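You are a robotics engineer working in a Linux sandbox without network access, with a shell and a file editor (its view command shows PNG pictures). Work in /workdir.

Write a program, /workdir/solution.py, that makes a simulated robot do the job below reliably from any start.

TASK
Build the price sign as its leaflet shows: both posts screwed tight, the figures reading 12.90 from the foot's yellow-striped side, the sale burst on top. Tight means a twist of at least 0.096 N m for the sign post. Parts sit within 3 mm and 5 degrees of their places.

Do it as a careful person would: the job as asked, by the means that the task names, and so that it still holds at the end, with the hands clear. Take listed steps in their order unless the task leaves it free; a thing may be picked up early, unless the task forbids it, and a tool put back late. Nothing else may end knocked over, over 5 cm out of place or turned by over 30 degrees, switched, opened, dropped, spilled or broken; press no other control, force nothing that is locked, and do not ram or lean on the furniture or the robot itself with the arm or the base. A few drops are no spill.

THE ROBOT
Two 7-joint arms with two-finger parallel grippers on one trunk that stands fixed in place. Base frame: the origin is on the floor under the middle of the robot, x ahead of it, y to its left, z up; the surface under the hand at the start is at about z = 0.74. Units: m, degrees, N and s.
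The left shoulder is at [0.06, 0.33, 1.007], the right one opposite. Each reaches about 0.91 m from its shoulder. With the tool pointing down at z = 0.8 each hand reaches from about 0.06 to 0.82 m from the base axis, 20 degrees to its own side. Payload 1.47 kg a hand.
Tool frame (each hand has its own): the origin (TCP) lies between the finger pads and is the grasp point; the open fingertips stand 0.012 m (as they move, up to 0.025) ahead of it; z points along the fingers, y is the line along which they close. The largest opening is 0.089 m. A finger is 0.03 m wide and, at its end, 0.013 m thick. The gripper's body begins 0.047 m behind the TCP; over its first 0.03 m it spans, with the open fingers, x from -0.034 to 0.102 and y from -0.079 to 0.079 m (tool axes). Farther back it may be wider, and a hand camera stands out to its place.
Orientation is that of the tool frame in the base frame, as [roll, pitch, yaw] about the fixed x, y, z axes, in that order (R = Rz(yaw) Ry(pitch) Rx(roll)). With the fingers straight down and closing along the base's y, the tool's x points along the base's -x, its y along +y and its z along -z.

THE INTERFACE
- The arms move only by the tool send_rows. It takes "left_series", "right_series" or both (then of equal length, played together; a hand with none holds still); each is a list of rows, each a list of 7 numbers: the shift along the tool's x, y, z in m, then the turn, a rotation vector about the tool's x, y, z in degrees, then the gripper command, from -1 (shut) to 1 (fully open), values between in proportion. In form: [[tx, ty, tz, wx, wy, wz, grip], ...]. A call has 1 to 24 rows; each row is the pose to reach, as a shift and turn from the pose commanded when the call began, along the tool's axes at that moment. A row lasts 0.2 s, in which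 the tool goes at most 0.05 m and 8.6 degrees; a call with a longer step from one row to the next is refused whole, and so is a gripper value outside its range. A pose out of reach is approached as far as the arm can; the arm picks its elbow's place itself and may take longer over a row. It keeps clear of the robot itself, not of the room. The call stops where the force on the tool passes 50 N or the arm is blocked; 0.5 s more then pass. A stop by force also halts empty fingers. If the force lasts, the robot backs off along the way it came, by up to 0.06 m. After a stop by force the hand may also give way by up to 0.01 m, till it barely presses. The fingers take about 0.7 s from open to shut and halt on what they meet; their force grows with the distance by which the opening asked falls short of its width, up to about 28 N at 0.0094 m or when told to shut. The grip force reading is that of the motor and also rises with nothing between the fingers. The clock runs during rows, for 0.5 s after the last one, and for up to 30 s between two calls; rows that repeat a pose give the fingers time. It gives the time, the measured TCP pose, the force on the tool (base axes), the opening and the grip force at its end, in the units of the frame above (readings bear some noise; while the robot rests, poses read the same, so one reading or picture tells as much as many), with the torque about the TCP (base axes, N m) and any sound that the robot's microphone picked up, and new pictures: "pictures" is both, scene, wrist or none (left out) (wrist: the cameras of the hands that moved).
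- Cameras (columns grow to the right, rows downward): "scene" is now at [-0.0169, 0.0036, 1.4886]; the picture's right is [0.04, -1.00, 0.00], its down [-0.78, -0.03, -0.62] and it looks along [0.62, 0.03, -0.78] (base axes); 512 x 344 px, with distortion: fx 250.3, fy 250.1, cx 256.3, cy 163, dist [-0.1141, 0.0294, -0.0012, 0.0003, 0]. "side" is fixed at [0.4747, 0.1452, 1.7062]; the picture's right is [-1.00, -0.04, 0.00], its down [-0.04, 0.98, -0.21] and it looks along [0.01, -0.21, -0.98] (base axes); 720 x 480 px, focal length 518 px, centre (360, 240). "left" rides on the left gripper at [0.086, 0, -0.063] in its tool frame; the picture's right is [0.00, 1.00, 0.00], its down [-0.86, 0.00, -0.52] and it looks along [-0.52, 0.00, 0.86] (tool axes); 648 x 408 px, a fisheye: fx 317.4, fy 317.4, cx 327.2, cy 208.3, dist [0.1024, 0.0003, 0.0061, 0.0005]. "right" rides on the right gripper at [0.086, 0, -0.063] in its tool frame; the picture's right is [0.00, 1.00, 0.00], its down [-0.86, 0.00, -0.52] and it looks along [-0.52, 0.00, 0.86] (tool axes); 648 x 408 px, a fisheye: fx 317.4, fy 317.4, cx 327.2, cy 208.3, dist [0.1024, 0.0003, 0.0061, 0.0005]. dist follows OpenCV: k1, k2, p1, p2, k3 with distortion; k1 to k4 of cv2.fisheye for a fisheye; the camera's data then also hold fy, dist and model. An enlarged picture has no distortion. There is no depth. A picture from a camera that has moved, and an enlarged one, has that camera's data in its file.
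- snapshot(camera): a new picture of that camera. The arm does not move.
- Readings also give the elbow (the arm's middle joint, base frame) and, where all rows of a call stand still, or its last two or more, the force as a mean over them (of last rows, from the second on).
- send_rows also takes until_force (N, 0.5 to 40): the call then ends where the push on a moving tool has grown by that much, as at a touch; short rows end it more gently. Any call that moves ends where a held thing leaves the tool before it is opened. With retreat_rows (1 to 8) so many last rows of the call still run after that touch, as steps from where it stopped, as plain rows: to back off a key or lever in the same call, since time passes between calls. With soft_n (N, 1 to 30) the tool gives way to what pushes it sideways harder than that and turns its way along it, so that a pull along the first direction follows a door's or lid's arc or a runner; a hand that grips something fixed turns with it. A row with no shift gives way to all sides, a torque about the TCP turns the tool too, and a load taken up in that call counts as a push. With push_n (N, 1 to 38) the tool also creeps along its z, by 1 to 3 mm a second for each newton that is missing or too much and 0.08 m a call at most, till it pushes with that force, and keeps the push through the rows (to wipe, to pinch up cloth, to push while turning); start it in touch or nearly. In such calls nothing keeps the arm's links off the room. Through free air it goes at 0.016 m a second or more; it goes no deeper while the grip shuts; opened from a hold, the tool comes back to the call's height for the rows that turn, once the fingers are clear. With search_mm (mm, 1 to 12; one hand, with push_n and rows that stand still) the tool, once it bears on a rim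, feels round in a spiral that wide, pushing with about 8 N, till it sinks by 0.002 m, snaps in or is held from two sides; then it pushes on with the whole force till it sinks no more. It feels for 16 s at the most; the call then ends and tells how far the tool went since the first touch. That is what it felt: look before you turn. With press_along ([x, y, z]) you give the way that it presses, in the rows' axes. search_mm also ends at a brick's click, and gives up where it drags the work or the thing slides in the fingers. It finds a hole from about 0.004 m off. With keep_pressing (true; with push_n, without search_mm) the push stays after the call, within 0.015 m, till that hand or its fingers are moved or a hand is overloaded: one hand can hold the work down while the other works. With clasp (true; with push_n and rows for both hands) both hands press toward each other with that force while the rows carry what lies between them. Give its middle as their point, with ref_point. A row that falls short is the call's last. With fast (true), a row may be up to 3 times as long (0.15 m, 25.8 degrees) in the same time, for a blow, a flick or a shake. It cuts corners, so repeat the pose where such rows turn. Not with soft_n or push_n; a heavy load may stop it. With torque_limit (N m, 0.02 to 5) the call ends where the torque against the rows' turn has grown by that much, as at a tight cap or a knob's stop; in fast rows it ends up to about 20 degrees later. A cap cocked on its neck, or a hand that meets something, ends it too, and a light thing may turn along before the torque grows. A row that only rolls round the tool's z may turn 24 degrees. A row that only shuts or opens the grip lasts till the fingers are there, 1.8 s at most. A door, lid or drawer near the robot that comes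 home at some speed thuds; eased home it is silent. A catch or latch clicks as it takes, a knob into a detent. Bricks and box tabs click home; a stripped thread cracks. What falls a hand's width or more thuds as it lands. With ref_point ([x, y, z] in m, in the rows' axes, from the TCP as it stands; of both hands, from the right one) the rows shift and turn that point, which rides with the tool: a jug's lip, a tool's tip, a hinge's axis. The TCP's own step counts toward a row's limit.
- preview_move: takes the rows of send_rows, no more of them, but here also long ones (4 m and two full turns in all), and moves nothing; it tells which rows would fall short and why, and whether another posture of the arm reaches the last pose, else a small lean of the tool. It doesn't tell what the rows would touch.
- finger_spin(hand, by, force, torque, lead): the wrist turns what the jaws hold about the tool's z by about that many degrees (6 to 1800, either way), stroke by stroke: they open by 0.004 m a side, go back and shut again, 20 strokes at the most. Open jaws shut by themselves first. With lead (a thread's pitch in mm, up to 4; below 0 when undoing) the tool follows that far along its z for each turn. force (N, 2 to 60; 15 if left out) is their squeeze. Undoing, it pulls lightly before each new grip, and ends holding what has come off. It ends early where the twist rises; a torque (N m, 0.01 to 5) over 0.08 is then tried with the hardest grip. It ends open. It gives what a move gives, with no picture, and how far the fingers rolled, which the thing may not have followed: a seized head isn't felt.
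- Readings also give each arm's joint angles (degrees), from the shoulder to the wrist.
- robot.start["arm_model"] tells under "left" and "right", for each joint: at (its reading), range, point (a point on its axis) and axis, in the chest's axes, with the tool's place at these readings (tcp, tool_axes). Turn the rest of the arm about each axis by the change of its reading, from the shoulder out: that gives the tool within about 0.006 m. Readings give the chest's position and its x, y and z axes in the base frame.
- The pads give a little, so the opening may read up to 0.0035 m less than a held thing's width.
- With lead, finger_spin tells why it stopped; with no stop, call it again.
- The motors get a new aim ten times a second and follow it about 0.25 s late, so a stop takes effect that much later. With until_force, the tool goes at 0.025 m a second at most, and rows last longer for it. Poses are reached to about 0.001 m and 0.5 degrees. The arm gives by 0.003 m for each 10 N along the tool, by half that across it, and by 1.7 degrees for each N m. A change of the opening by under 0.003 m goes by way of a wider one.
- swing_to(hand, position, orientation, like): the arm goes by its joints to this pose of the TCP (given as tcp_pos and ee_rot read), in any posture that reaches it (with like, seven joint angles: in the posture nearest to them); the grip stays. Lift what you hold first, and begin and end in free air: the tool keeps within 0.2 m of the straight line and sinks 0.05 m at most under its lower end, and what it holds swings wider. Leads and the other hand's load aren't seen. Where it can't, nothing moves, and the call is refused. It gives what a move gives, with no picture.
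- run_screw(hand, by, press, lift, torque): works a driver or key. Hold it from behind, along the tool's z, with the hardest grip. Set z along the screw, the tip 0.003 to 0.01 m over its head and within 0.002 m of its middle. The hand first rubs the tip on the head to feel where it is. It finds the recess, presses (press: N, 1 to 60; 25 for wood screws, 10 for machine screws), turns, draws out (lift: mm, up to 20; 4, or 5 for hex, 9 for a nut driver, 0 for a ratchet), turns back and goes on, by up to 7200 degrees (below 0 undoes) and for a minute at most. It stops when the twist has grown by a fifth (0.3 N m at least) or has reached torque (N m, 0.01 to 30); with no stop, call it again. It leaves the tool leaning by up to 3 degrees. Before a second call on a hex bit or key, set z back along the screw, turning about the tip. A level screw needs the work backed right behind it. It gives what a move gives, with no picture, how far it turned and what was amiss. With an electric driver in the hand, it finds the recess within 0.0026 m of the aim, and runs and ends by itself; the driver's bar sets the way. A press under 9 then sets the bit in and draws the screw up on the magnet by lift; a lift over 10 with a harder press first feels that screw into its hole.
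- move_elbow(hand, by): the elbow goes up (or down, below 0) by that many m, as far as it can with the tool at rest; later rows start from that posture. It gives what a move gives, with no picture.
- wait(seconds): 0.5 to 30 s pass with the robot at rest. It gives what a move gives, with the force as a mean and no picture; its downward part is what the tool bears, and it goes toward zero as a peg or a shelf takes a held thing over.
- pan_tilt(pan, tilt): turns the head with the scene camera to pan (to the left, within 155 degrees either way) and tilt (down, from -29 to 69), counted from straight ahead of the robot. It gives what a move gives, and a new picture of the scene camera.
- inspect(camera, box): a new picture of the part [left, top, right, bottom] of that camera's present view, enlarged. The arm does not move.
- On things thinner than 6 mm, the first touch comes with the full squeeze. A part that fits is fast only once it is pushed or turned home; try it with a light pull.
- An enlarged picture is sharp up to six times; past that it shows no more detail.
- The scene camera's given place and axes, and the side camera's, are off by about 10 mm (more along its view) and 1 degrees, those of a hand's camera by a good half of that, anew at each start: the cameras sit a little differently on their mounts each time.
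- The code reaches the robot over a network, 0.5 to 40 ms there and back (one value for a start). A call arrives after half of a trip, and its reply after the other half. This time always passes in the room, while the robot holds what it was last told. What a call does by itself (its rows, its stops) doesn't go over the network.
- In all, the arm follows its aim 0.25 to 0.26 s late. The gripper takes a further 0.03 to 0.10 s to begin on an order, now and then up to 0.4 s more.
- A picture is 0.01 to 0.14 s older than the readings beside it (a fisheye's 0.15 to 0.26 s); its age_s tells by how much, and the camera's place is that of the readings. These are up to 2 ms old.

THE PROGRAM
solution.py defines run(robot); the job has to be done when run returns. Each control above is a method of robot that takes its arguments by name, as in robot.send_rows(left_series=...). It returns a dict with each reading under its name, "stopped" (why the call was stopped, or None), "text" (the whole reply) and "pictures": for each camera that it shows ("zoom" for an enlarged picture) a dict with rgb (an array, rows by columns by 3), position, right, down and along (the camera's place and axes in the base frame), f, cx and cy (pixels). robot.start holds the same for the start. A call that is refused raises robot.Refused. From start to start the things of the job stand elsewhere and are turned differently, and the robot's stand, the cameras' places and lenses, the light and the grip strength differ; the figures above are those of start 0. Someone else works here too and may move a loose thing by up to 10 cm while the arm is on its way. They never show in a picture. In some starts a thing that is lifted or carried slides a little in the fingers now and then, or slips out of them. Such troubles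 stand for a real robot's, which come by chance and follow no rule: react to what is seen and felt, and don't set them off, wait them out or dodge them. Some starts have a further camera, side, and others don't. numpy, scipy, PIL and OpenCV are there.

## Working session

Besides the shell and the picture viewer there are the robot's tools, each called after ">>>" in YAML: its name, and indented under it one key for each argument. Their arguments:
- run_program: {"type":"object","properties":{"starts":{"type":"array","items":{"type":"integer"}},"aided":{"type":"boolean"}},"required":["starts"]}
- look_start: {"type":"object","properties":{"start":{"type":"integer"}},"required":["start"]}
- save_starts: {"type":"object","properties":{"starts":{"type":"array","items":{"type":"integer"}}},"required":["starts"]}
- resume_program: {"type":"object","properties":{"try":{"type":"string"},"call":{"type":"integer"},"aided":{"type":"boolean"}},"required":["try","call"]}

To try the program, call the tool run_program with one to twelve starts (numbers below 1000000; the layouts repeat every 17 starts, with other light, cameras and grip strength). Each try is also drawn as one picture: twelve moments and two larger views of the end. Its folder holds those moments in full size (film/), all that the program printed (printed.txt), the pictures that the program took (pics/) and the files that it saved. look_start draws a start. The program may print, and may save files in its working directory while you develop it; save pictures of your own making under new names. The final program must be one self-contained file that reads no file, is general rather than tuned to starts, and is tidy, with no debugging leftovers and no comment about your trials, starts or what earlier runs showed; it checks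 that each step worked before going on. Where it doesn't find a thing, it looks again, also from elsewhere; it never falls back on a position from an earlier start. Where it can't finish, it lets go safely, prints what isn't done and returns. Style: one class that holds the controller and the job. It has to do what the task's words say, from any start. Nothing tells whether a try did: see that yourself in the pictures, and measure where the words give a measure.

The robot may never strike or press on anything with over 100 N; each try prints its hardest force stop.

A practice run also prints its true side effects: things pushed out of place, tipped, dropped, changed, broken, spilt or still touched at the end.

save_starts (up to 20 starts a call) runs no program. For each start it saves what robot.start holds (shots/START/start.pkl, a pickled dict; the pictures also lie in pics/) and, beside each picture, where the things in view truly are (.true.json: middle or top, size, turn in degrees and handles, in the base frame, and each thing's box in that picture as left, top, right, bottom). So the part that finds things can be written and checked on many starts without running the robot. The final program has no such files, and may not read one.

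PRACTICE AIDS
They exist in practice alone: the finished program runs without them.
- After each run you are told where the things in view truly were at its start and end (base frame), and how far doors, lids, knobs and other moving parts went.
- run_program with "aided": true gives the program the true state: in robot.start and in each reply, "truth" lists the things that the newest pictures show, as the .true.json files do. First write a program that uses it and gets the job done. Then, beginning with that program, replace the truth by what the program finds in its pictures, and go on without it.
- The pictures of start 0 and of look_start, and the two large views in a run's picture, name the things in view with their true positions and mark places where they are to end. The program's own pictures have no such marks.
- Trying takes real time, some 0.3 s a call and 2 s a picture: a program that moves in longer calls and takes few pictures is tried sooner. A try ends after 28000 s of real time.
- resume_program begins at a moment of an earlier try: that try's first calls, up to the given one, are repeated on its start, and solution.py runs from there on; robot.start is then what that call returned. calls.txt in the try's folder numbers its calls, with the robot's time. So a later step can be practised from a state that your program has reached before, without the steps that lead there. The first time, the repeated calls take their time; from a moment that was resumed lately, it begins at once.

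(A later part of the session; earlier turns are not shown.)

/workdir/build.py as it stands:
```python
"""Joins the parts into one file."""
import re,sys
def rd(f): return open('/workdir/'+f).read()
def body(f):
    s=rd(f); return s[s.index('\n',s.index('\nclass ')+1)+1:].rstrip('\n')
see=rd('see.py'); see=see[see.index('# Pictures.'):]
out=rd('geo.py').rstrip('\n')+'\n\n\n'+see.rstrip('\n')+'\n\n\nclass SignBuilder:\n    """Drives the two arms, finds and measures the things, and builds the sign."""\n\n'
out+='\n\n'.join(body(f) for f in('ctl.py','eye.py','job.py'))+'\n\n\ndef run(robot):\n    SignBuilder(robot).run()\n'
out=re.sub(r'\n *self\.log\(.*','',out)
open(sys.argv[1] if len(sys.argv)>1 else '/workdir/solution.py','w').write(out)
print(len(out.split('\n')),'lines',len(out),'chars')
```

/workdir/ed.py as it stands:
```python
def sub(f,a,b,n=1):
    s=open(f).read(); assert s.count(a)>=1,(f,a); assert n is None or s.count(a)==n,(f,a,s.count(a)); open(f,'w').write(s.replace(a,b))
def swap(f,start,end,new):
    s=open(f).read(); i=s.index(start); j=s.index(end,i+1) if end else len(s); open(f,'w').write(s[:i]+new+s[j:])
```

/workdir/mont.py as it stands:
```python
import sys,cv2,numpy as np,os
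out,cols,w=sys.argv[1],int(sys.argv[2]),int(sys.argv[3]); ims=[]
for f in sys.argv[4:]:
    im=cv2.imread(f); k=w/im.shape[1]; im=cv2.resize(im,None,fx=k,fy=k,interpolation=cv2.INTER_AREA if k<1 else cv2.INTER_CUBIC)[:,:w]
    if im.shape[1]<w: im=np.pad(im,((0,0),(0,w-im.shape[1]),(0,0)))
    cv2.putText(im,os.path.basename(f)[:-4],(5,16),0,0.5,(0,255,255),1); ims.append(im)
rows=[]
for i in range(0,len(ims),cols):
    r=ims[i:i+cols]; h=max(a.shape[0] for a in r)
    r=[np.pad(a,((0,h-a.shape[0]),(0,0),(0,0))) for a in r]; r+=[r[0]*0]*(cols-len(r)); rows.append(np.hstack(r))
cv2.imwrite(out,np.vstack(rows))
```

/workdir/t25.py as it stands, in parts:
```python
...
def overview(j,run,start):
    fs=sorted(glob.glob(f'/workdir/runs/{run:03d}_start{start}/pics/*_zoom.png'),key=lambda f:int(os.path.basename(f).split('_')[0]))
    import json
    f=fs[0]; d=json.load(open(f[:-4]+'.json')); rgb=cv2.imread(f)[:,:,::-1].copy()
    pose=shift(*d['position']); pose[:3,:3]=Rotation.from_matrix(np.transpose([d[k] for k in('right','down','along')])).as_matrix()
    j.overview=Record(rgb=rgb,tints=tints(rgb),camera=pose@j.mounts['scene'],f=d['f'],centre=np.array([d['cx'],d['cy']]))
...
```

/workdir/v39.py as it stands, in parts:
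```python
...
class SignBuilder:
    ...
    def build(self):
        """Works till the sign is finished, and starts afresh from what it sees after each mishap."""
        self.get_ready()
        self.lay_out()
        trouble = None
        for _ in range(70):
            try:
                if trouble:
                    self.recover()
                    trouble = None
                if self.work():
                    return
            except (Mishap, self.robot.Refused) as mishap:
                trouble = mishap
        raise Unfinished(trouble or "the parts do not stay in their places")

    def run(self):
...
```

View /workdir/my/m39.png

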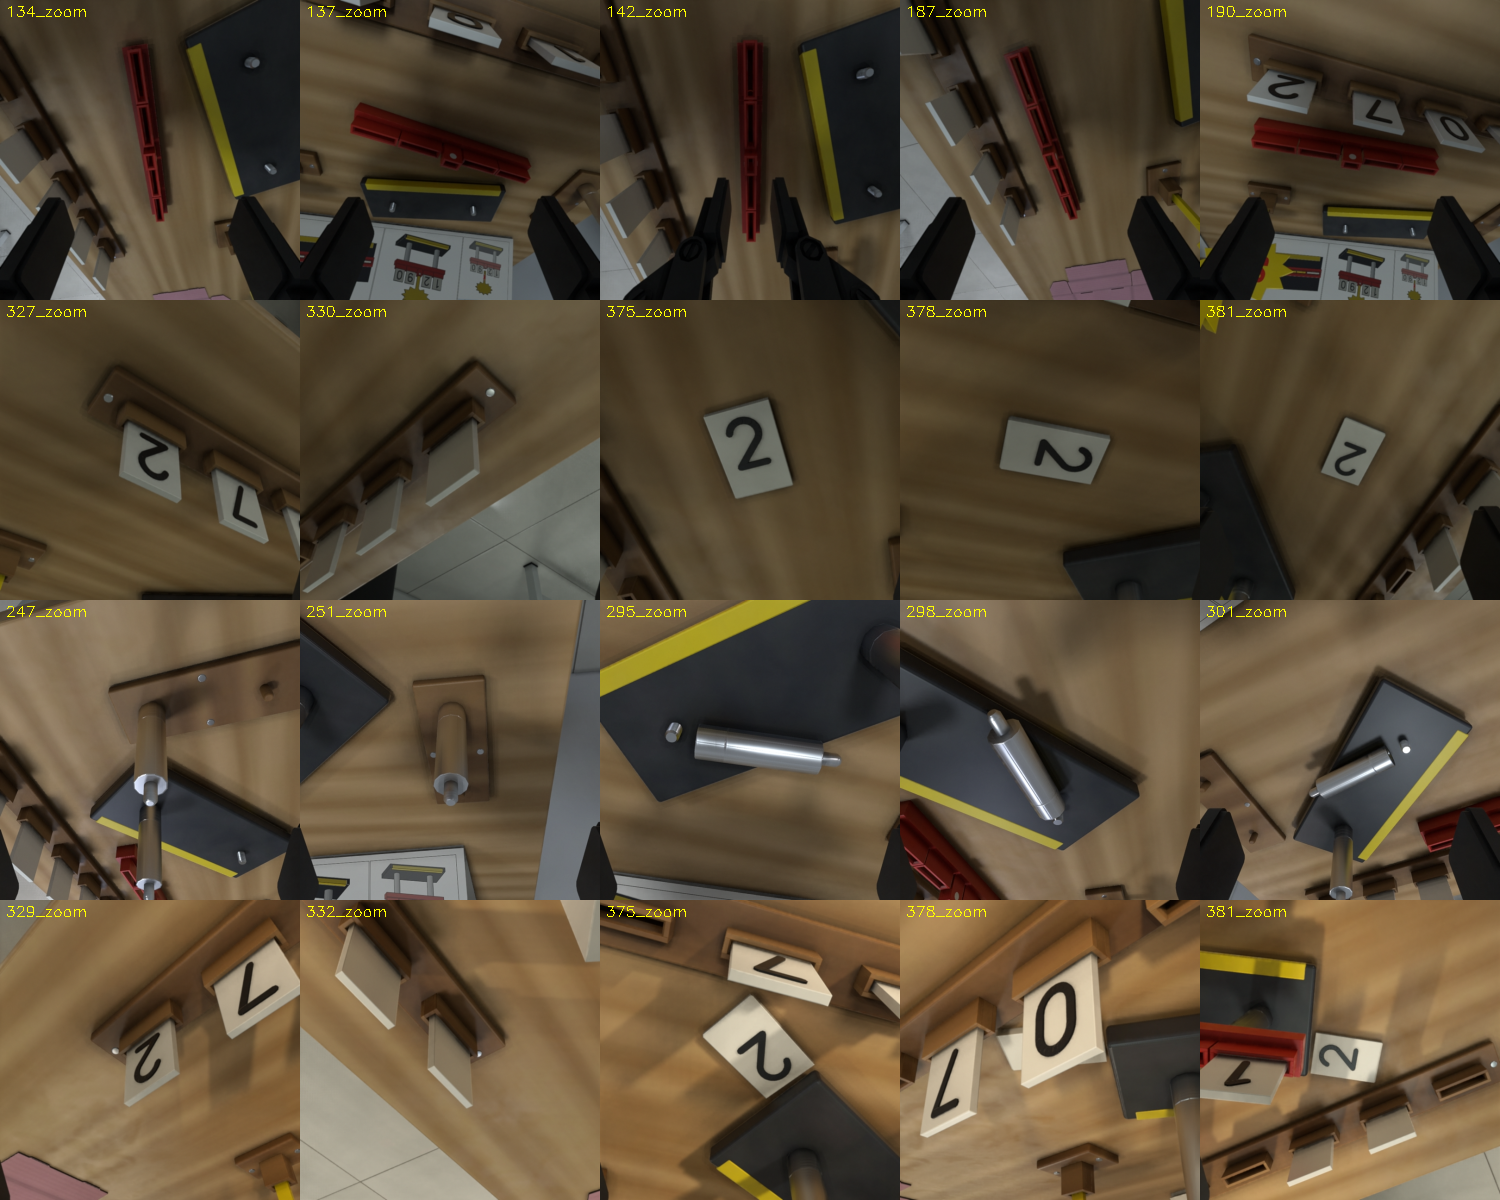

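```bash
cd /workdir && cat > e11.py <<'EOF'
from ed import sub
sub('job.py','''                trouble = mishap
''','''                trouble = mishap
                print(f"Trying again, because {mishap}.")
''')
EOF
PYTHONPATH=. python e11.py && python build.py && diff v39.py solution.py; awk 'length>120' solution.py; python -c "import solution; print('ok')"; grep -n "open(\|truth\|pickle\|time\.\|#" solution.py; python - <<'EOF'
import ast,re
s=open('/workdir/solution.py').read(); t=ast.parse(s)
names=[n.name for n in ast.walk(t) if isinstance(n,(ast.FunctionDef,ast.ClassDef))]
names+=[x.id for n in t.body if isinstance(n,ast.Assign) for g in n.targets for x in ast.walk(g) if isinstance(x,ast.Name)]
print('unused:',[n for n in set(names) if len(re.findall(r'\b'+n+r'\b',s))<2])
EOF
```

```text
1739 lines 92247 chars
1719a1720
>                 print(f"Trying again, because {mishap}.")
ok
32:# Poses are 4 x 4 matrices; lengths are in metres and angles in degrees.
173:# The things. Each has its origin under its middle, x along its width and its front towards -y.
212:# The fingers, shut on a thin part, and the rest of the hand, in the tool frame.
215:# Poses in which the shut fingertips, or their lower corner, press on the origin.
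272:# The part of a lying post that mirrors the ceiling.
320:# The three holders are found by the parts that stand in them.
329:OUT_OF_BOUNDS = block(1.6, 0.6, -0.3, 0.7, y=0.3)  # all that lies behind the leaflet's plane
334:# The centre lines of the printed figures, in millimetres across and up the tile.
380:# Pictures. A view is an enlarged picture with the pose of its camera.
508:# How many millimetres and degrees a thing is likely to be off: along and about x, y and z.
511:# The turns from which an outline is fitted again if it fits poorly.
634:    # Moving the arms
779:    # Room and reach
830:    # Taking pictures
900:    # Finding things
1237:    # Planning
1445:    # Handling the parts
unused: []
```

>>> run_program:
  starts: [1029,1030,1031,1032,1033,1034,1035,1036,1037,1038,1039,1040]

```text
start 1029: the program ran to its end; ended at 966 s after 623 calls; force stops 0; side effects: none; picture: runs/040_start1029/film.png
truly, at the start (base frame, m): sign foot middle [0.52, 0.064, 0.754], turned 54.0 degrees; figure rail middle [0.708, -0.154, 0.759], turned -41.0 degrees; figure one tile middle [0.483, -0.078, 0.776], turned -45.0 degrees; figure two tile middle [0.625, -0.22, 0.776], turned -45.0 degrees; figure nine tile middle [0.436, -0.03, 0.776], turned -45.0 degrees; figure zero tile middle [0.53, -0.125, 0.776], turned -45.0 degrees; sale burst middle [0.784, -0.099, 0.812], turned -45.0 degrees; sign post middle [0.472, 0.139, 0.789], turned -45.0 degrees; sign post middle [0.528, 0.196, 0.789], turned -45.0 degrees; figure five tile middle [0.388, 0.017, 0.776], turned -45.0 degrees; figure seven tile middle [0.578, -0.172, 0.776], turned -45.0 degrees; price sign leaflet middle [0.753, 0.186, 0.873], turned -52.0 degrees
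truly, at the end (base frame, m): sign foot middle [0.52, 0.064, 0.754], turned 54.0 degrees; figure rail middle [0.52, 0.064, 0.847], turned 54.0 degrees; figure one tile middle [0.475, 0.0, 0.87], turned 54.0 degrees; figure two tile middle [0.501, 0.036, 0.87], turned 54.0 degrees; figure nine tile middle [0.541, 0.091, 0.87], turned 53.0 degrees; figure zero tile middle [0.567, 0.126, 0.87], turned 54.0 degrees; sale burst middle [0.52, 0.064, 0.907], turned 54.0 degrees; sign post middle [0.556, 0.112, 0.799], turned 152.0 degrees; sign post middle [0.485, 0.015, 0.799], turned 150.0 degrees
truly, parts that move: pink tray left inner wall turns from 90 (shut) to 0 (open) degrees: 0 at the start, 0 to 0 on the way, 0 at the end; pink tray left wall top turns from 90 (shut) to 0 (open) degrees: 0 at the start, 0 to 0 on the way, 0 at the end; pink tray left front ear turns from 90 (shut) to 0 (open) degrees: 0 at the start, 0 to 0 on the way, 0 at the end; pink tray left outer wall turns from 90 (shut) to 0 (open) degrees: 0 at the start, 0 to 0 on the way, 0 at the end; pink tray left back ear turns from 90 (shut) to 0 (open) degrees: 0 at the start, 0 to 0 on the way, 0 at the end; pink tray front wall turns from 90 (shut) to 0 (open) degrees: 0 at the start, 0 to 0 on the way, 0 at the end
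Trying again, because the tile slipped out of the fingers.
The sign is built.

start 1030: the program ran to its end; ended at 954 s after 548 calls; force stops 0; side effects: none; picture: runs/040_start1030/film.png
truly, at the start (base frame, m): sign foot middle [0.646, 0.058, 0.754], turned -39.0 degrees; figure rail middle [0.615, -0.12, 0.759], turned -65.0 degrees; figure one tile middle [0.448, -0.113, 0.776], turned -45.0 degrees; figure two tile middle [0.59, -0.255, 0.776], turned -45.0 degrees; figure nine tile middle [0.4, -0.066, 0.776], turned -45.0 degrees; figure zero tile middle [0.495, -0.16, 0.776], turned -45.0 degrees; sale burst middle [0.749, -0.135, 0.812], turned -45.0 degrees; sign post middle [0.436, 0.104, 0.789], turned -45.0 degrees; sign post middle [0.493, 0.161, 0.789], turned -45.0 degrees; figure seven tile middle [0.542, -0.208, 0.776], turned -45.0 degrees; figure five tile middle [0.353, -0.018, 0.776], turned -45.0 degrees; price sign leaflet middle [0.778, 0.17, 0.873], turned -45.0 degrees
truly, at the end (base frame, m): sign foot middle [0.614, 0.058, 0.754], turned -27.0 degrees; figure rail middle [0.615, 0.058, 0.847], turned -27.0 degrees; figure one tile middle [0.546, 0.093, 0.87], turned -27.0 degrees; figure two tile middle [0.584, 0.071, 0.87], turned -27.0 degrees; figure nine tile middle [0.645, 0.042, 0.87], turned -27.0 degrees; figure zero tile middle [0.685, 0.022, 0.87], turned -27.0 degrees; sale burst middle [0.616, 0.059, 0.907], turned -27.0 degrees; sign post middle [0.668, 0.03, 0.799], turned -82.0 degrees; sign post middle [0.561, 0.085, 0.799], turned -77.0 degrees; figure seven tile middle [0.542, -0.208, 0.776], turned -45.0 degrees
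truly, parts that move: pink tray left inner wall turns from 90 (shut) to 0 (open) degrees: 0 at the start, 0 to 0 on the way, 0 at the end; pink tray left wall top turns from 90 (shut) to 0 (open) degrees: 0 at the start, 0 to 0 on the way, 0 at the end; pink tray left front ear turns from 90 (shut) to 0 (open) degrees: 0 at the start, 0 to 0 on the way, 0 at the end; pink tray left outer wall turns from 90 (shut) to 0 (open) degrees: 0 at the start, 0 to 0 on the way, 0 at the end; pink tray left back ear turns from 90 (shut) to 0 (open) degrees: 0 at the start, 0 to 0 on the way, 0 at the end
The sign is built.

start 1031: the program ran to its end; ended at 4063 s after 2141 calls; force stops 0; side effects: none; picture: runs/040_start1031/film.png
truly, at the start (base frame, m): sign foot middle [0.689, 0.127, 0.754], turned 142.0 degrees; figure rail middle [0.645, 0.013, 0.759], turned 125.0 degrees; figure one tile middle [0.518, -0.042, 0.776], turned -45.0 degrees; figure two tile middle [0.661, -0.184, 0.776], turned -45.0 degrees; figure nine tile middle [0.471, 0.005, 0.776], turned -45.0 degrees; figure zero tile middle [0.566, -0.09, 0.776], turned -45.0 degrees; sale burst middle [0.82, -0.064, 0.812], turned -45.0 degrees; sign post middle [0.507, 0.175, 0.789], turned -45.0 degrees; sign post middle [0.564, 0.231, 0.789], turned -45.0 degrees; figure seven tile middle [0.613, -0.137, 0.776], turned -45.0 degrees; figure five tile middle [0.424, 0.052, 0.776], turned -45.0 degrees
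truly, at the end (base frame, m): sign foot middle [0.64, 0.105, 0.754], turned 110.0 degrees; figure rail middle [0.64, 0.105, 0.847], turned -70.0 degrees; figure one tile middle [0.669, 0.033, 0.87], turned 110.0 degrees; figure two tile middle [0.653, 0.074, 0.87], turned 110.0 degrees; figure nine tile middle [0.629, 0.137, 0.87], turned 110.0 degrees; figure zero tile middle [0.614, 0.179, 0.87], turned 110.0 degrees; sale burst middle [0.836, 0.023, 0.742], turned -153.0 degrees; sign post middle [0.619, 0.161, 0.799], turned -152.0 degrees; sign post middle [0.661, 0.049, 0.799], turned -152.0 degrees
truly, parts that move: pink tray left inner wall turns from 90 (shut) to 0 (open) degrees: 0 at the start, 0 to 0 on the way, 0 at the end; pink tray left wall top turns from 90 (shut) to 0 (open) degrees: 0 at the start, 0 to 0 on the way, 0 at the end; pink tray left front ear turns from 90 (shut) to 0 (open) degrees: 0 at the start, 0 to 0 on the way, 0 at the end; pink tray left outer wall turns from 90 (shut) to 0 (open) degrees: 0 at the start, 0 to 0 on the way, 0 at the end; pink tray left back ear turns from 90 (shut) to 0 (open) degrees: 0 at the start, 0 to 0 on the way, 0 at the end
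Trying again, because the tile slipped out of the fingers.
Trying again, because the left hand did not get there.
Trying again, because the burst slipped out of the fingers.
Trying again, because the right hand did not get there.
Trying again, because the right hand did not get there.
Not done, because the parts do not stay in their places. Still to be fitted: burst.

start 1032: the program ran to its end; ended at 870 s after 510 calls; force stops 0; side effects: none; picture: runs/040_start1032/film.png
truly, at the start (base frame, m): sign foot middle [0.628, 0.076, 0.754], turned 165.0 degrees; figure rail middle [0.76, -0.141, 0.759], turned -73.0 degrees; figure one tile middle [0.518, -0.042, 0.776], turned -45.0 degrees; figure two tile middle [0.661, -0.184, 0.776], turned -45.0 degrees; figure nine tile middle [0.471, 0.005, 0.776], turned -45.0 degrees; figure zero tile middle [0.566, -0.09, 0.776], turned -45.0 degrees; sale burst middle [0.82, -0.064, 0.812], turned -45.0 degrees; sign post middle [0.507, 0.175, 0.789], turned -45.0 degrees; sign post middle [0.564, 0.231, 0.789], turned -45.0 degrees; figure five tile middle [0.424, 0.052, 0.776], turned -45.0 degrees; figure seven tile middle [0.613, -0.137, 0.776], turned -45.0 degrees; price sign leaflet middle [0.814, 0.259, 0.873], turned -39.0 degrees
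truly, at the end (base frame, m): sign foot middle [0.627, 0.076, 0.754], turned 165.0 degrees; figure rail middle [0.628, 0.077, 0.847], turned 165.0 degrees; figure one tile middle [0.704, 0.056, 0.87], turned 164.0 degrees; figure two tile middle [0.661, 0.068, 0.87], turned 165.0 degrees; figure nine tile middle [0.595, 0.086, 0.87], turned 165.0 degrees; figure zero tile middle [0.553, 0.099, 0.87], turned 165.0 degrees; sale burst middle [0.629, 0.078, 0.907], turned -15.0 degrees; sign post middle [0.57, 0.092, 0.799], turned 112.0 degrees; sign post middle [0.685, 0.06, 0.799], turned 111.0 degrees
truly, parts that move: pink tray left inner wall turns from 90 (shut) to 0 (open) degrees: 0 at the start, 0 to 0 on the way, 0 at the end; pink tray left wall top turns from 90 (shut) to 0 (open) degrees: 0 at the start, 0 to 0 on the way, 0 at the end; pink tray left outer wall turns from 90 (shut) to 0 (open) degrees: 0 at the start, 0 to 0 on the way, 0 at the end; pink tray left front ear turns from 90 (shut) to 0 (open) degrees: 0 at the start, 0 to 0 on the way, 0 at the end; pink tray left back ear turns from 90 (shut) to 0 (open) degrees: 0 at the start, 0 to 0 on the way, 0 at the end
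The sign is built.

start 1033: the program ran to its end; ended at 864 s after 506 calls; force stops 0; side effects: none; picture: runs/040_start1033/film.png
truly, at the start (base frame, m): sign foot middle [0.575, 0.06, 0.754], turned -50.0 degrees; figure rail middle [0.586, -0.132, 0.759], turned 144.0 degrees; figure one tile middle [0.412, -0.078, 0.776], turned -45.0 degrees; figure two tile middle [0.554, -0.22, 0.776], turned -45.0 degrees; figure nine tile middle [0.365, -0.03, 0.776], turned -45.0 degrees; figure zero tile middle [0.46, -0.125, 0.776], turned -45.0 degrees; sale burst middle [0.714, -0.099, 0.812], turned -45.0 degrees; sign post middle [0.401, 0.139, 0.789], turned -45.0 degrees; sign post middle [0.457, 0.196, 0.789], turned -45.0 degrees; figure seven tile middle [0.507, -0.172, 0.776], turned -45.0 degrees; figure five tile middle [0.318, 0.017, 0.776], turned -45.0 degrees; price sign leaflet middle [0.709, 0.204, 0.873], turned -36.0 degrees
truly, at the end (base frame, m): sign foot middle [0.574, 0.06, 0.754], turned -50.0 degrees; figure rail middle [0.574, 0.059, 0.847], turned -49.0 degrees; figure one tile middle [0.523, 0.118, 0.87], turned -49.0 degrees; figure two tile middle [0.552, 0.085, 0.87], turned -49.0 degrees; figure nine tile middle [0.596, 0.033, 0.87], turned -49.0 degrees; figure zero tile middle [0.624, -0.001, 0.87], turned -49.0 degrees; sale burst middle [0.576, 0.06, 0.907], turned -49.0 degrees; sign post middle [0.613, 0.014, 0.799], turned -102.0 degrees; sign post middle [0.535, 0.105, 0.799], turned 46.0 degrees; figure seven tile middle [0.507, -0.172, 0.776], turned -45.0 degrees
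truly, parts that move: pink tray left inner wall turns from 90 (shut) to 0 (open) degrees: 0 at the start, 0 to 0 on the way, 0 at the end; pink tray left wall top turns from 90 (shut) to 0 (open) degrees: 0 at the start, 0 to 0 on the way, 0 at the end; pink tray left outer wall turns from 90 (shut) to 0 (open) degrees: 0 at the start, 0 to 0 on the way, 0 at the end; pink tray left front ear turns from 90 (shut) to 0 (open) degrees: 0 at the start, 0 to 0 on the way, 0 at the end; pink tray left back ear turns from 90 (shut) to 0 (open) degrees: 0 at the start, 0 to 0 on the way, 0 at the end
The sign is built.

start 1034: the program ran to its end; ended at 910 s after 515 calls; force stops 0; side effects: none; picture: runs/040_start1034/film.png
truly, at the start (base frame, m): sign foot middle [0.662, 0.082, 0.754], turned -18.0 degrees; figure rail middle [0.644, -0.07, 0.759], turned 138.0 degrees; figure one tile middle [0.518, -0.042, 0.776], turned -45.0 degrees; figure two tile middle [0.661, -0.184, 0.776], turned -45.0 degrees; figure nine tile middle [0.471, 0.005, 0.776], turned -45.0 degrees; figure zero tile middle [0.566, -0.09, 0.776], turned -45.0 degrees; sale burst middle [0.82, -0.064, 0.812], turned -45.0 degrees; sign post middle [0.507, 0.175, 0.789], turned -45.0 degrees; sign post middle [0.564, 0.231, 0.789], turned -45.0 degrees; figure seven tile middle [0.613, -0.137, 0.776], turned -45.0 degrees; figure five tile middle [0.424, 0.052, 0.776], turned -45.0 degrees
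truly, at the end (base frame, m): sign foot middle [0.624, 0.08, 0.754], turned -10.0 degrees; figure rail middle [0.624, 0.081, 0.847], turned 170.0 degrees; figure one tile middle [0.547, 0.094, 0.87], turned -10.0 degrees; figure two tile middle [0.59, 0.087, 0.87], turned -11.0 degrees; figure nine tile middle [0.657, 0.073, 0.87], turned -10.0 degrees; figure zero tile middle [0.701, 0.066, 0.87], turned -10.0 degrees; sale burst middle [0.624, 0.082, 0.907], turned -10.0 degrees; sign post middle [0.683, 0.07, 0.799], turned -64.0 degrees; sign post middle [0.565, 0.091, 0.799], turned 147.0 degrees
truly, parts that move: pink tray left inner wall turns from 90 (shut) to 0 (open) degrees: 0 at the start, 0 to 0 on the way, 0 at the end; pink tray left wall top turns from 90 (shut) to 0 (open) degrees: 0 at the start, 0 to 0 on the way, 0 at the end; pink tray left front ear turns from 90 (shut) to 0 (open) degrees: 0 at the start, 0 to 0 on the way, 0 at the end; pink tray left outer wall turns from 90 (shut) to 0 (open) degrees: 0 at the start, 0 to 0 on the way, 0 at the end; pink tray left back ear turns from 90 (shut) to 0 (open) degrees: 0 at the start, 0 to 0 on the way, 0 at the end
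The sign is built.

start 1035: the program ran to its end; ended at 1306 s after 801 calls; force stops 0; side effects: sg zero on the floor; picture: runs/040_start1035/film.png
truly, at the start (base frame, m): sign foot middle [0.616, 0.147, 0.754], turned 77.0 degrees; figure rail middle [0.697, -0.101, 0.759], turned 123.0 degrees; figure one tile middle [0.483, -0.007, 0.776], turned -45.0 degrees; figure two tile middle [0.625, -0.149, 0.776], turned -45.0 degrees; figure nine tile middle [0.436, 0.04, 0.776], turned -45.0 degrees; figure zero tile middle [0.53, -0.054, 0.776], turned -45.0 degrees; sale burst middle [0.784, -0.029, 0.812], turned -45.0 degrees; sign post middle [0.472, 0.21, 0.789], turned -45.0 degrees; sign post middle [0.528, 0.267, 0.789], turned -45.0 degrees; figure seven tile middle [0.578, -0.102, 0.776], turned -45.0 degrees; figure five tile middle [0.388, 0.088, 0.776], turned -45.0 degrees; pink tray left inner wall middle [0.835, -0.246, 0.741], turned to 0.0 degrees (shut 90.0, open 0.0)
truly, at the end (base frame, m): sign foot middle [0.616, 0.147, 0.754], turned 77.0 degrees; figure rail middle [0.616, 0.148, 0.847], turned 77.0 degrees; figure one tile middle [0.6, 0.072, 0.87], turned 77.0 degrees; figure two tile middle [0.608, 0.115, 0.87], turned 77.0 degrees; figure nine tile middle [0.625, 0.181, 0.87], turned 77.0 degrees; figure zero tile middle [-0.385, 0.431, 0.002], turned 150.0 degrees; sale burst middle [0.784, -0.029, 0.812], turned -45.0 degrees; sign post middle [0.63, 0.206, 0.799], turned 26.0 degrees; sign post middle [0.602, 0.089, 0.799], turned 171.0 degrees; figure five tile middle [0.387, 0.087, 0.776], turned -45.0 degrees
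truly, parts that move: pink tray left inner wall turns from 90 (shut) to 0 (open) degrees: 0 at the start, 0 to 0 on the way, 0 at the end; pink tray left wall top turns from 90 (shut) to 0 (open) degrees: 0 at the start, 0 to 0 on the way, 0 at the end; pink tray left outer wall turns from 90 (shut) to 0 (open) degrees: 0 at the start, 0 to 0 on the way, 0 at the end; pink tray left front ear turns from 90 (shut) to 0 (open) degrees: 0 at the start, 0 to 0 on the way, 0 at the end; pink tray left back ear turns from 90 (shut) to 0 (open) degrees: 0 at the start, 0 to 0 on the way, 0 at the end
Trying again, because the tile slipped out of the fingers.
Trying again, because the tile slipped out of the fingers.
Not done, because the tile cannot be brought to its place. Still to be fitted: tile 0, burst.

start 1036: the program ran to its end; ended at 1101 s after 661 calls; force stops 0; side effects: none; picture: runs/040_start1036/film.png
truly, at the start (base frame, m): sign foot middle [0.712, 0.024, 0.754], turned -35.0 degrees; figure rail middle [0.632, -0.061, 0.759], turned -53.0 degrees; figure one tile middle [0.518, -0.113, 0.776], turned -45.0 degrees; figure two tile middle [0.66, -0.255, 0.776], turned -45.0 degrees; figure nine tile middle [0.471, -0.066, 0.776], turned -45.0 degrees; figure zero tile middle [0.566, -0.16, 0.776], turned -45.0 degrees; sale burst middle [0.82, -0.135, 0.812], turned -45.0 degrees; sign post middle [0.507, 0.104, 0.789], turned -45.0 degrees; sign post middle [0.564, 0.161, 0.789], turned -45.0 degrees; figure seven tile middle [0.613, -0.208, 0.776], turned -45.0 degrees; figure five tile middle [0.424, -0.018, 0.776], turned -45.0 degrees; pink tray left inner wall middle [0.871, -0.352, 0.741], turned to 0.0 degrees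 (shut 90.0, open 0.0); pink tray left front ear middle [0.848, -0.446, 0.741], turned to 0.0 degrees (shut 90.0, open 0.0); pink tray left wall top middle [0.889, -0.37, 0.741], turned to 0.0 degrees (shut 90.0, open 0.0); pink tray left outer wall middle [0.907, -0.388, 0.741], turned to 0.0 degrees (shut 90.0, open 0.0)
truly, at the end (base frame, m): sign foot middle [0.611, -0.008, 0.754], turned -1.0 degrees; figure rail middle [0.612, -0.008, 0.847], turned 179.0 degrees; figure one tile middle [0.534, -0.007, 0.87], turned -1.0 degrees; figure two tile middle [0.578, -0.008, 0.87], turned -1.0 degrees; figure nine tile middle [0.646, -0.01, 0.87], turned -1.0 degrees; figure zero tile middle [0.69, -0.011, 0.87], turned -1.0 degrees; sale burst middle [0.612, -0.008, 0.907], turned -1.0 degrees; sign post middle [0.671, -0.009, 0.799], turned -143.0 degrees; sign post middle [0.551, -0.006, 0.799], turned -53.0 degrees
truly, parts that move: pink tray left inner wall turns from 90 (shut) to 0 (open) degrees: 0 at the start, 0 to 0 on the way, 0 at the end; pink tray left front ear turns from 90 (shut) to 0 (open) degrees: 0 at the start, 0 to 0 on the way, 0 at the end; pink tray left wall top turns from 90 (shut) to 0 (open) degrees: 0 at the start, 0 to 0 on the way, 0 at the end; pink tray left outer wall turns from 90 (shut) to 0 (open) degrees: 0 at the start, 0 to 0 on the way, 0 at the end; pink tray left back ear turns from 90 (shut) to 0 (open) degrees: 0 at the start, 0 to 0 on the way, 0 at the end
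Trying again, because the rail slipped out of the fingers.
The sign is built.

start 1037: the program ran to its end; ended at 884 s after 521 calls; force stops 0; side effects: none; picture: runs/040_start1037/film.png
truly, at the start (base frame, m): sign foot middle [0.521, 0.07, 0.754], turned 167.0 degrees; figure rail middle [0.541, -0.136, 0.759], turned -46.0 degrees; figure one tile middle [0.412, -0.078, 0.776], turned -45.0 degrees; figure two tile middle [0.554, -0.22, 0.776], turned -45.0 degrees; figure nine tile middle [0.365, -0.03, 0.776], turned -45.0 degrees; figure zero tile middle [0.46, -0.125, 0.776], turned -45.0 degrees; sale burst middle [0.714, -0.099, 0.812], turned -45.0 degrees; sign post middle [0.401, 0.139, 0.789], turned -45.0 degrees; sign post middle [0.457, 0.196, 0.789], turned -45.0 degrees; figure five tile middle [0.318, 0.017, 0.776], turned -45.0 degrees; figure seven tile middle [0.507, -0.172, 0.776], turned -45.0 degrees
truly, at the end (base frame, m): sign foot middle [0.521, 0.07, 0.754], turned 168.0 degrees; figure rail middle [0.52, 0.07, 0.847], turned -12.0 degrees; figure one tile middle [0.597, 0.054, 0.87], turned 168.0 degrees; figure two tile middle [0.554, 0.063, 0.87], turned 168.0 degrees; figure nine tile middle [0.487, 0.077, 0.87], turned 168.0 degrees; figure zero tile middle [0.444, 0.086, 0.87], turned 168.0 degrees; sale burst middle [0.52, 0.069, 0.907], turned -12.0 degrees; sign post middle [0.462, 0.083, 0.799], turned 114.0 degrees; sign post middle [0.579, 0.057, 0.799], turned 111.0 degrees; figure seven tile middle [0.509, -0.172, 0.776], turned -45.0 degrees
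truly, parts that move: pink tray left inner wall turns from 90 (shut) to 0 (open) degrees: 0 at the start, 0 to 0 on the way, 0 at the end; pink tray left wall top turns from 90 (shut) to 0 (open) degrees: 0 at the start, 0 to 0 on the way, 0 at the end; pink tray left front ear turns from 90 (shut) to 0 (open) degrees: 0 at the start, 0 to 0 on the way, 0 at the end; pink tray left outer wall turns from 90 (shut) to 0 (open) degrees: 0 at the start, 0 to 0 on the way, 0 at the end; pink tray left back ear turns from 90 (shut) to 0 (open) degrees: 0 at the start, 0 to 0 on the way, 0 at the end
The sign is built.

start 1038: the program ran to its end; ended at 993 s after 576 calls; force stops 0; side effects: none; picture: runs/040_start1038/film.png
truly, at the start (base frame, m): sign foot middle [0.718, 0.163, 0.754], turned -55.0 degrees; figure rail middle [0.605, 0.07, 0.759], turned 151.0 degrees; figure one tile middle [0.554, -0.007, 0.776], turned -45.0 degrees; figure two tile middle [0.696, -0.149, 0.776], turned -45.0 degrees; figure nine tile middle [0.506, 0.04, 0.776], turned -45.0 degrees; figure zero tile middle [0.601, -0.054, 0.776], turned -45.0 degrees; sale burst middle [0.855, -0.029, 0.812], turned -45.0 degrees; sign post middle [0.542, 0.21, 0.789], turned -45.0 degrees; sign post middle [0.599, 0.267, 0.789], turned -45.0 degrees; figure five tile middle [0.459, 0.088, 0.776], turned -45.0 degrees; figure seven tile middle [0.648, -0.102, 0.776], turned -45.0 degrees
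truly, at the end (base frame, m): sign foot middle [0.652, 0.111, 0.754], turned -8.0 degrees; figure rail middle [0.651, 0.11, 0.847], turned 172.0 degrees; figure one tile middle [0.574, 0.12, 0.87], turned -8.0 degrees; figure two tile middle [0.618, 0.114, 0.87], turned -8.0 degrees; figure nine tile middle [0.685, 0.106, 0.87], turned -8.0 degrees; figure zero tile middle [0.729, 0.098, 0.87], turned -8.0 degrees; sale burst middle [0.652, 0.11, 0.907], turned -7.0 degrees; sign post middle [0.711, 0.103, 0.799], turned -120.0 degrees; sign post middle [0.592, 0.119, 0.799], turned -60.0 degrees
truly, parts that move: pink tray left inner wall turns from 90 (shut) to 0 (open) degrees: 0 at the start, 0 to 0 on the way, 0 at the end; pink tray left wall top turns from 90 (shut) to 0 (open) degrees: 0 at the start, 0 to 0 on the way, 0 at the end; pink tray left front ear turns from 90 (shut) to 0 (open) degrees: 0 at the start, 0 to 0 on the way, 0 at the end; pink tray left outer wall turns from 90 (shut) to 0 (open) degrees: 0 at the start, 0 to 0 on the way, 0 at the end; pink tray left back ear turns from 90 (shut) to 0 (open) degrees: 0 at the start, 0 to 0 on the way, 0 at the end
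The sign is built.

start 1039: the program ran to its end; ended at 1358 s after 854 calls; force stops 0; side effects: none; picture: runs/040_start1039/film.png
truly, at the start (base frame, m): sign foot middle [0.615, 0.15, 0.754], turned -38.0 degrees; figure rail middle [0.471, 0.038, 0.759], turned -49.0 degrees; figure one tile middle [0.412, -0.007, 0.776], turned -45.0 degrees; figure two tile middle [0.554, -0.149, 0.776], turned -45.0 degrees; figure nine tile middle [0.365, 0.04, 0.776], turned -45.0 degrees; figure zero tile middle [0.46, -0.054, 0.776], turned -45.0 degrees; sale burst middle [0.714, -0.029, 0.812], turned -45.0 degrees; sign post middle [0.401, 0.21, 0.789], turned -45.0 degrees; sign post middle [0.458, 0.267, 0.789], turned -45.0 degrees; figure seven tile middle [0.507, -0.102, 0.776], turned -45.0 degrees; figure five tile middle [0.318, 0.088, 0.776], turned -45.0 degrees; price sign leaflet middle [0.765, 0.26, 0.873], turned -43.0 degrees; pink tray left inner wall middle [0.765, -0.246, 0.741], turned to 0.0 degrees (shut 90.0, open 0.0)
truly, at the end (base frame, m): sign foot middle [0.614, 0.15, 0.754], turned -37.0 degrees; figure rail middle [0.615, 0.15, 0.847], turned -38.0 degrees; figure one tile middle [0.553, 0.198, 0.87], turned -38.0 degrees; figure two tile middle [0.588, 0.171, 0.87], turned -38.0 degrees; figure nine tile middle [0.642, 0.13, 0.87], turned -38.0 degrees; figure zero tile middle [0.677, 0.103, 0.87], turned -38.0 degrees; sale burst middle [0.616, 0.152, 0.907], turned -37.0 degrees; sign post middle [0.662, 0.114, 0.799], turned -46.0 degrees; sign post middle [0.567, 0.187, 0.799], turned -87.0 degrees; figure five tile middle [0.318, 0.088, 0.776], turned -45.0 degrees
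truly, parts that move: pink tray left inner wall turns from 90 (shut) to 0 (open) degrees: 0 at the start, 0 to 0 on the way, 0 at the end; pink tray left wall top turns from 90 (shut) to 0 (open) degrees: 0 at the start, 0 to 0 on the way, 0 at the end; pink tray left outer wall turns from 90 (shut) to 0 (open) degrees: 0 at the start, 0 to 0 on the way, 0 at the end; pink tray left front ear turns from 90 (shut) to 0 (open) degrees: 0 at the start, 0 to 0 on the way, 0 at the end; pink tray left back ear turns from 90 (shut) to 0 (open) degrees: 0 at the start, 0 to 0 on the way, 0 at the end
Trying again, because the post slipped out of the fingers.
Trying again, because the tile slipped out of the fingers.
Trying again, because the tile slipped out of the fingers.
The sign is built.

start 1040: the program ran to its end; ended at 1927 s after 1256 calls; force stops 0; side effects: none; picture: runs/040_start1040/film.png
truly, at the start (base frame, m): sign foot middle [0.606, 0.095, 0.754], turned -64.0 degrees; figure rail middle [0.635, -0.127, 0.759], turned 125.0 degrees; figure one tile middle [0.448, -0.042, 0.776], turned -45.0 degrees; figure two tile middle [0.59, -0.184, 0.776], turned -45.0 degrees; figure nine tile middle [0.4, 0.005, 0.776], turned -45.0 degrees; figure zero tile middle [0.495, -0.09, 0.776], turned -45.0 degrees; sale burst middle [0.749, -0.064, 0.812], turned -45.0 degrees; sign post middle [0.436, 0.175, 0.789], turned -45.0 degrees; sign post middle [0.493, 0.231, 0.789], turned -45.0 degrees; figure seven tile middle [0.542, -0.137, 0.776], turned -45.0 degrees; figure five tile middle [0.353, 0.052, 0.776], turned -45.0 degrees; price sign leaflet middle [0.761, 0.265, 0.873], turned -45.0 degrees
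truly, at the end (base frame, m): sign foot middle [0.605, 0.095, 0.754], turned -64.0 degrees; figure rail middle [0.605, 0.095, 0.847], turned -64.0 degrees; figure one tile middle [0.571, 0.165, 0.87], turned -64.0 degrees; figure two tile middle [0.59, 0.126, 0.87], turned -64.0 degrees; figure nine tile middle [0.619, 0.065, 0.87], turned -64.0 degrees; figure zero tile middle [0.638, 0.024, 0.87], turned -64.0 degrees; sale burst middle [0.605, 0.095, 0.907], turned -64.0 degrees; sign post middle [0.631, 0.041, 0.799], turned -117.0 degrees; sign post middle [0.579, 0.149, 0.799], turned -120.0 degrees; figure five tile middle [0.353, 0.052, 0.776], turned -45.0 degrees
truly, parts that move: pink tray left inner wall turns from 90 (shut) to 0 (open) degrees: 0 at the start, 0 to 0 on the way, 0 at the end; pink tray left wall top turns from 90 (shut) to 0 (open) degrees: 0 at the start, 0 to 0 on the way, 0 at the end; pink tray left outer wall turns from 90 (shut) to 0 (open) degrees: 0 at the start, 0 to 0 on the way, 0 at the end; pink tray left front ear turns from 90 (shut) to 0 (open) degrees: 0 at the start, 0 to 0 on the way, 0 at the end; pink tray left back ear turns from 90 (shut) to 0 (open) degrees: 0 at the start, 0 to 0 on the way, 0 at the end; pink tray front wall turns from 90 (shut) to 0 (open) degrees: 0 at the start, 0 to 0 on the way, 0 at the end
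Trying again, because the tile slipped out of the fingers.
Trying again, because the fingers missed the tile.
Trying again, because the tile slipped out of the fingers.
Trying again, because the left hand did not get there.
Trying again, because the tile is not in its place.
Trying again, because the fingers missed the tile.
Trying again, because the tile is not in its place.
Trying again, because the fingers missed the tile.
The sign is built.
```

```bash
cd /workdir && cp solution.py v40.py && for s in 1031 1035 1040; do d=runs/040_start$s; echo "$d: pan_tilt at $(grep pan_tilt $d/calls.txt | awk '{printf "%s(%s) ",$1,$2}')"; ls $d/pics | grep png | wc -l; ls $d/pics | grep scene.png | tr '\n' ' '; echo; done; ls runs/040_start1035/pics | grep png | tail -75 | tr '\n' ' '; echo; ls runs/040_start1031/pics | grep png | sort -n | tail -240 | sed 's/_zoom.png//' | tr '\n' ' '
```

```text
runs/040_start1031: pan_tilt at 5(6.1) 7(8.9) 73(85.2) 113(127.9) 325(589.4) 632(1028.8) 
369
000_scene.png 005_scene.png 007_scene.png 083_scene.png 128_scene.png 358_scene.png 675_scene.png 
runs/040_start1035: pan_tilt at 6(12.3) 8(14.8) 76(94.3) 119(131.4) 379(663.2) 647(1073.0) 
223
000_scene.png 007_scene.png 009_scene.png 087_scene.png 135_scene.png 414_scene.png 692_scene.png 
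runs/040_start1040: pan_tilt at 5(6.0) 7(8.3) 77(83.1) 122(125.2) 306(515.2) 488(767.0) 941(1447.7) 
342
000_scene.png 005_scene.png 007_scene.png 087_scene.png 137_scene.png 337_scene.png 526_scene.png 991_scene.png 
551_zoom.png 554_zoom.png 573_zoom.png 587_zoom.png 591_zoom.png 607_zoom.png 623_zoom.png 626_zoom.png 644_zoom.png 645_zoom.png 646_zoom.png 661_zoom.png 664_zoom.png 668_zoom.png 671_zoom.png 692_scene.png 693_zoom.png 694_zoom.png 695_zoom.png 696_zoom.png 697_zoom.png 698_zoom.png 699_zoom.png 700_zoom.png 701_zoom.png 702_zoom.png 703_zoom.png 704_zoom.png 705_zoom.png 706_zoom.png 707_zoom.png 708_zoom.png 709_zoom.png 710_zoom.png 711_zoom.png 712_zoom.png 713_zoom.png 717_zoom.png 720_zoom.png 724_zoom.png 727_zoom.png 730_zoom.png 733_zoom.png 736_zoom.png 740_zoom.png 746_zoom.png 749_zoom.png 752_zoom.png 755_zoom.png 759_zoom.png 763_zoom.png 766_zoom.png 770_zoom.png 773_zoom.png 776_zoom.png 779_zoom.png 782_zoom.png 787_zoom.png 791_zoom.png 795_zoom.png 799_zoom.png 803_zoom.png 806_zoom.png 810_zoom.png 813_zoom.png 816_zoom.png 819_zoom.png 822_zoom.png 825_zoom.png 829_zoom.png 832_zoom.png 835_zoom.png 838_zoom.png 841_zoom.png 844_zoom.png 
485 500 501 502 515 518 523 527 542 543 544 560 563 568 571 587 588 589 602 605 608 611 625 626 627 642 645 649 652 675_scene.png 676 677 678 679 680 681 682 683 684 685 686 687 688 689 690 691 692 693 694 698 702 705 708 711 716 719 724 727 731 734 737 740 743 746 749 752 755 758 762 765 769 788 792 796 814 817 820 841 845 848 864 867 883 887 907 910 929 932 937 957 961 964 985 990 1006 1009 1014 1031 1034 1053 1056 1060 1079 1082 1085 1104 1109 1129 1132 1136 1154 1158 1179 1182 1186 1205 1208 1213 1231 1234 1237 1245 1249 1254 1257 1260 1263 1266 1269 1272 1275 1278 1281 1284 1289 1293 1301 1305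 1309 1312 1315 1318 1322 1325 1328 1331 1334 1337 1340 1345 1349 1369 1373 1376 1397 1401 1404 1419 1424 1444 1448 1451 1465 1470 1473 1491 1496 1515 1518 1538 1542 1546 1569 1573 1576 1598 1602 1605 1621 1625 1645 1650 1653 1673 1677 1698 1702 1705 1726 1731 1734 1753 1758 1761 1782 1785 1789 1808 1812 1816 1834 1838 1857 1862 1865 1882 1887 1902 1907 1929 1934 1937 1957 1960 1963 1984 1988 1991 2007 2011 2015 2034 2038 2041 2058 2061 2078 2082 2101 2106 2111 2129 2133 2136 2155 2159 2162 2183 2188 2191 
```

View /workdir/runs/040_start1031/film.png

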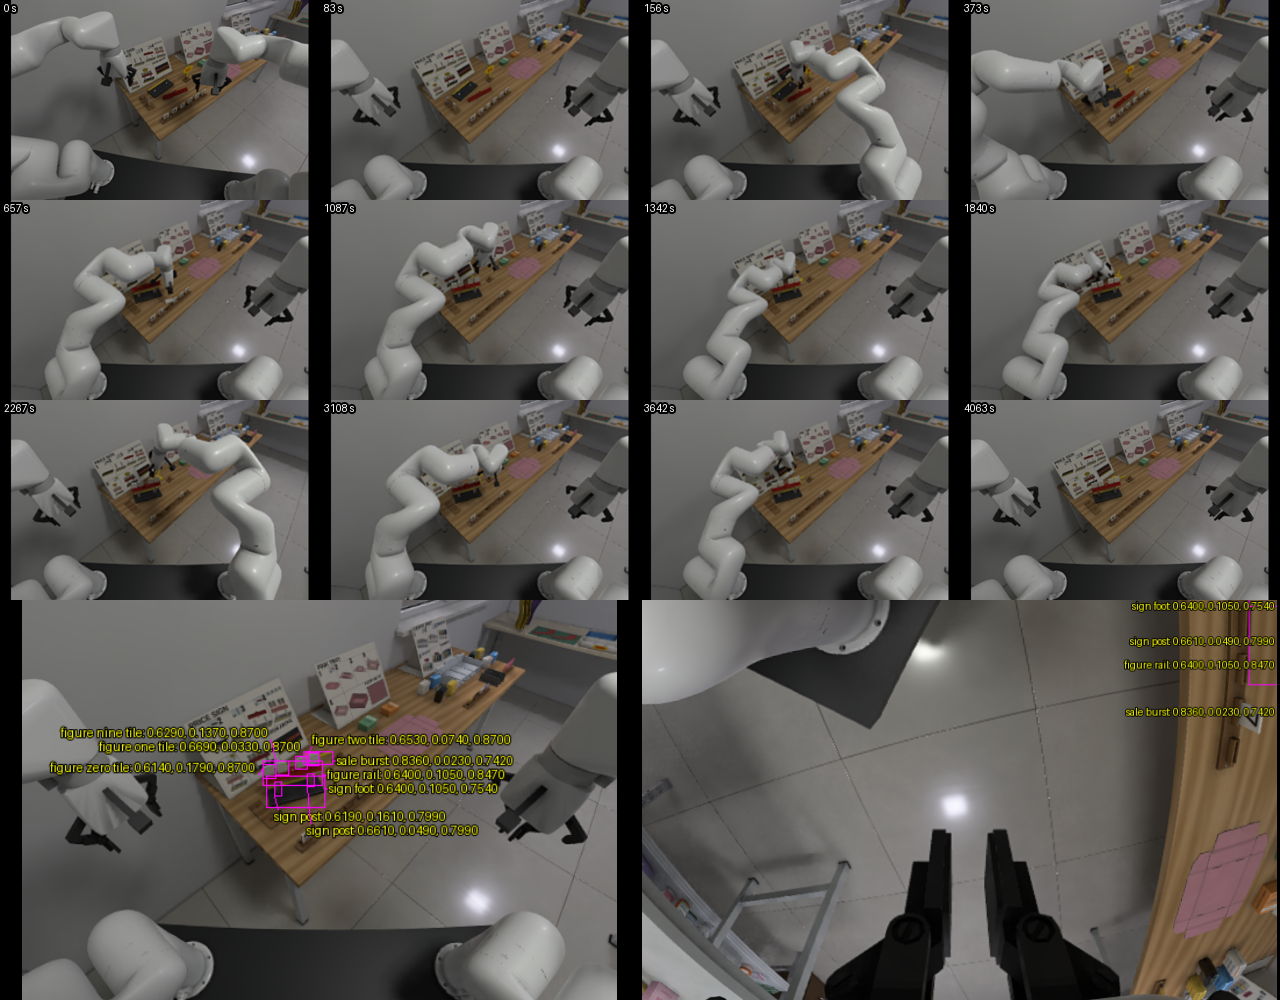

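```bash
cd /workdir && a=runs/040_start1031/pics; b=runs/040_start1035/pics; f=""; for n in 652 698 705 765 817 887 961 1056 1186 1376 1573 1785 2011 2188; do f="$f $a/${n}_zoom.png"; done; for n in 668 671 717 720 733 749 776 799 838 844; do f="$f $b/${n}_zoom.png"; done; python mont.py my/m40.png 6 260 $f; sed -n 630,648p runs/040_start1035/calls.txt | tr '\n' ';'; echo; nproc; for d in runs/039_* runs/040_*; do echo "$d $(stat -c %y $d/solution.py | cut -c12-19) $(stat -c %y $d/film.png | cut -c12-19)"; done
```

```text
630 1047.3 s send_rows;631 1048.7 s send_rows;632 1049.6 s send_rows;633 1050.5 s send_rows;634 1052.5 s send_rows;635 1053.4 s send_rows;636 1054.4 s send_rows;637 1055.3 s send_rows;638 1056.5 s send_rows;639 1058.2 s send_rows;640 1060.9 s send_rows;641 1062.8 s swing_to;642 1064.7 s send_rows;643 1066.1 s send_rows;644 1067.6 s send_rows;645 1071.2 s swing_to;646 1071.9 s send_rows;647 1073.0 s pan_tilt;648 1073.0 s inspect;
2
runs/039_start1017 06:30:32 00:00:00
runs/039_start1018 06:30:32 00:00:00
runs/039_start1019 06:30:25 00:00:00
runs/039_start1020 06:29:40 00:00:00
runs/039_start1021 06:29:44 00:00:00
runs/039_start1022 06:29:03 00:00:00
runs/039_start1023 06:29:04 00:00:00
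runs/039_start1024 06:29:46 00:00:00
runs/039_start1025 06:29:04 00:00:00
runs/039_start1026 06:29:46 00:00:00
runs/039_start1027 06:30:31 00:00:00
runs/039_start1028 06:29:03 00:00:00
runs/040_start1029 07:03:36 00:00:00
runs/040_start1030 07:04:16 00:00:00
runs/040_start1031 07:05:13 00:00:00
runs/040_start1032 07:03:36 00:00:00
runs/040_start1033 07:05:22 00:00:00
runs/040_start1034 07:05:27 00:00:00
runs/040_start1035 07:04:22 00:00:00
runs/040_start1036 07:03:36 00:00:00
runs/040_start1037 07:04:21 00:00:00
runs/040_start1038 07:04:21 00:00:00
runs/040_start1039 07:03:37 00:00:00
runs/040_start1040 07:05:23 00:00:00
```

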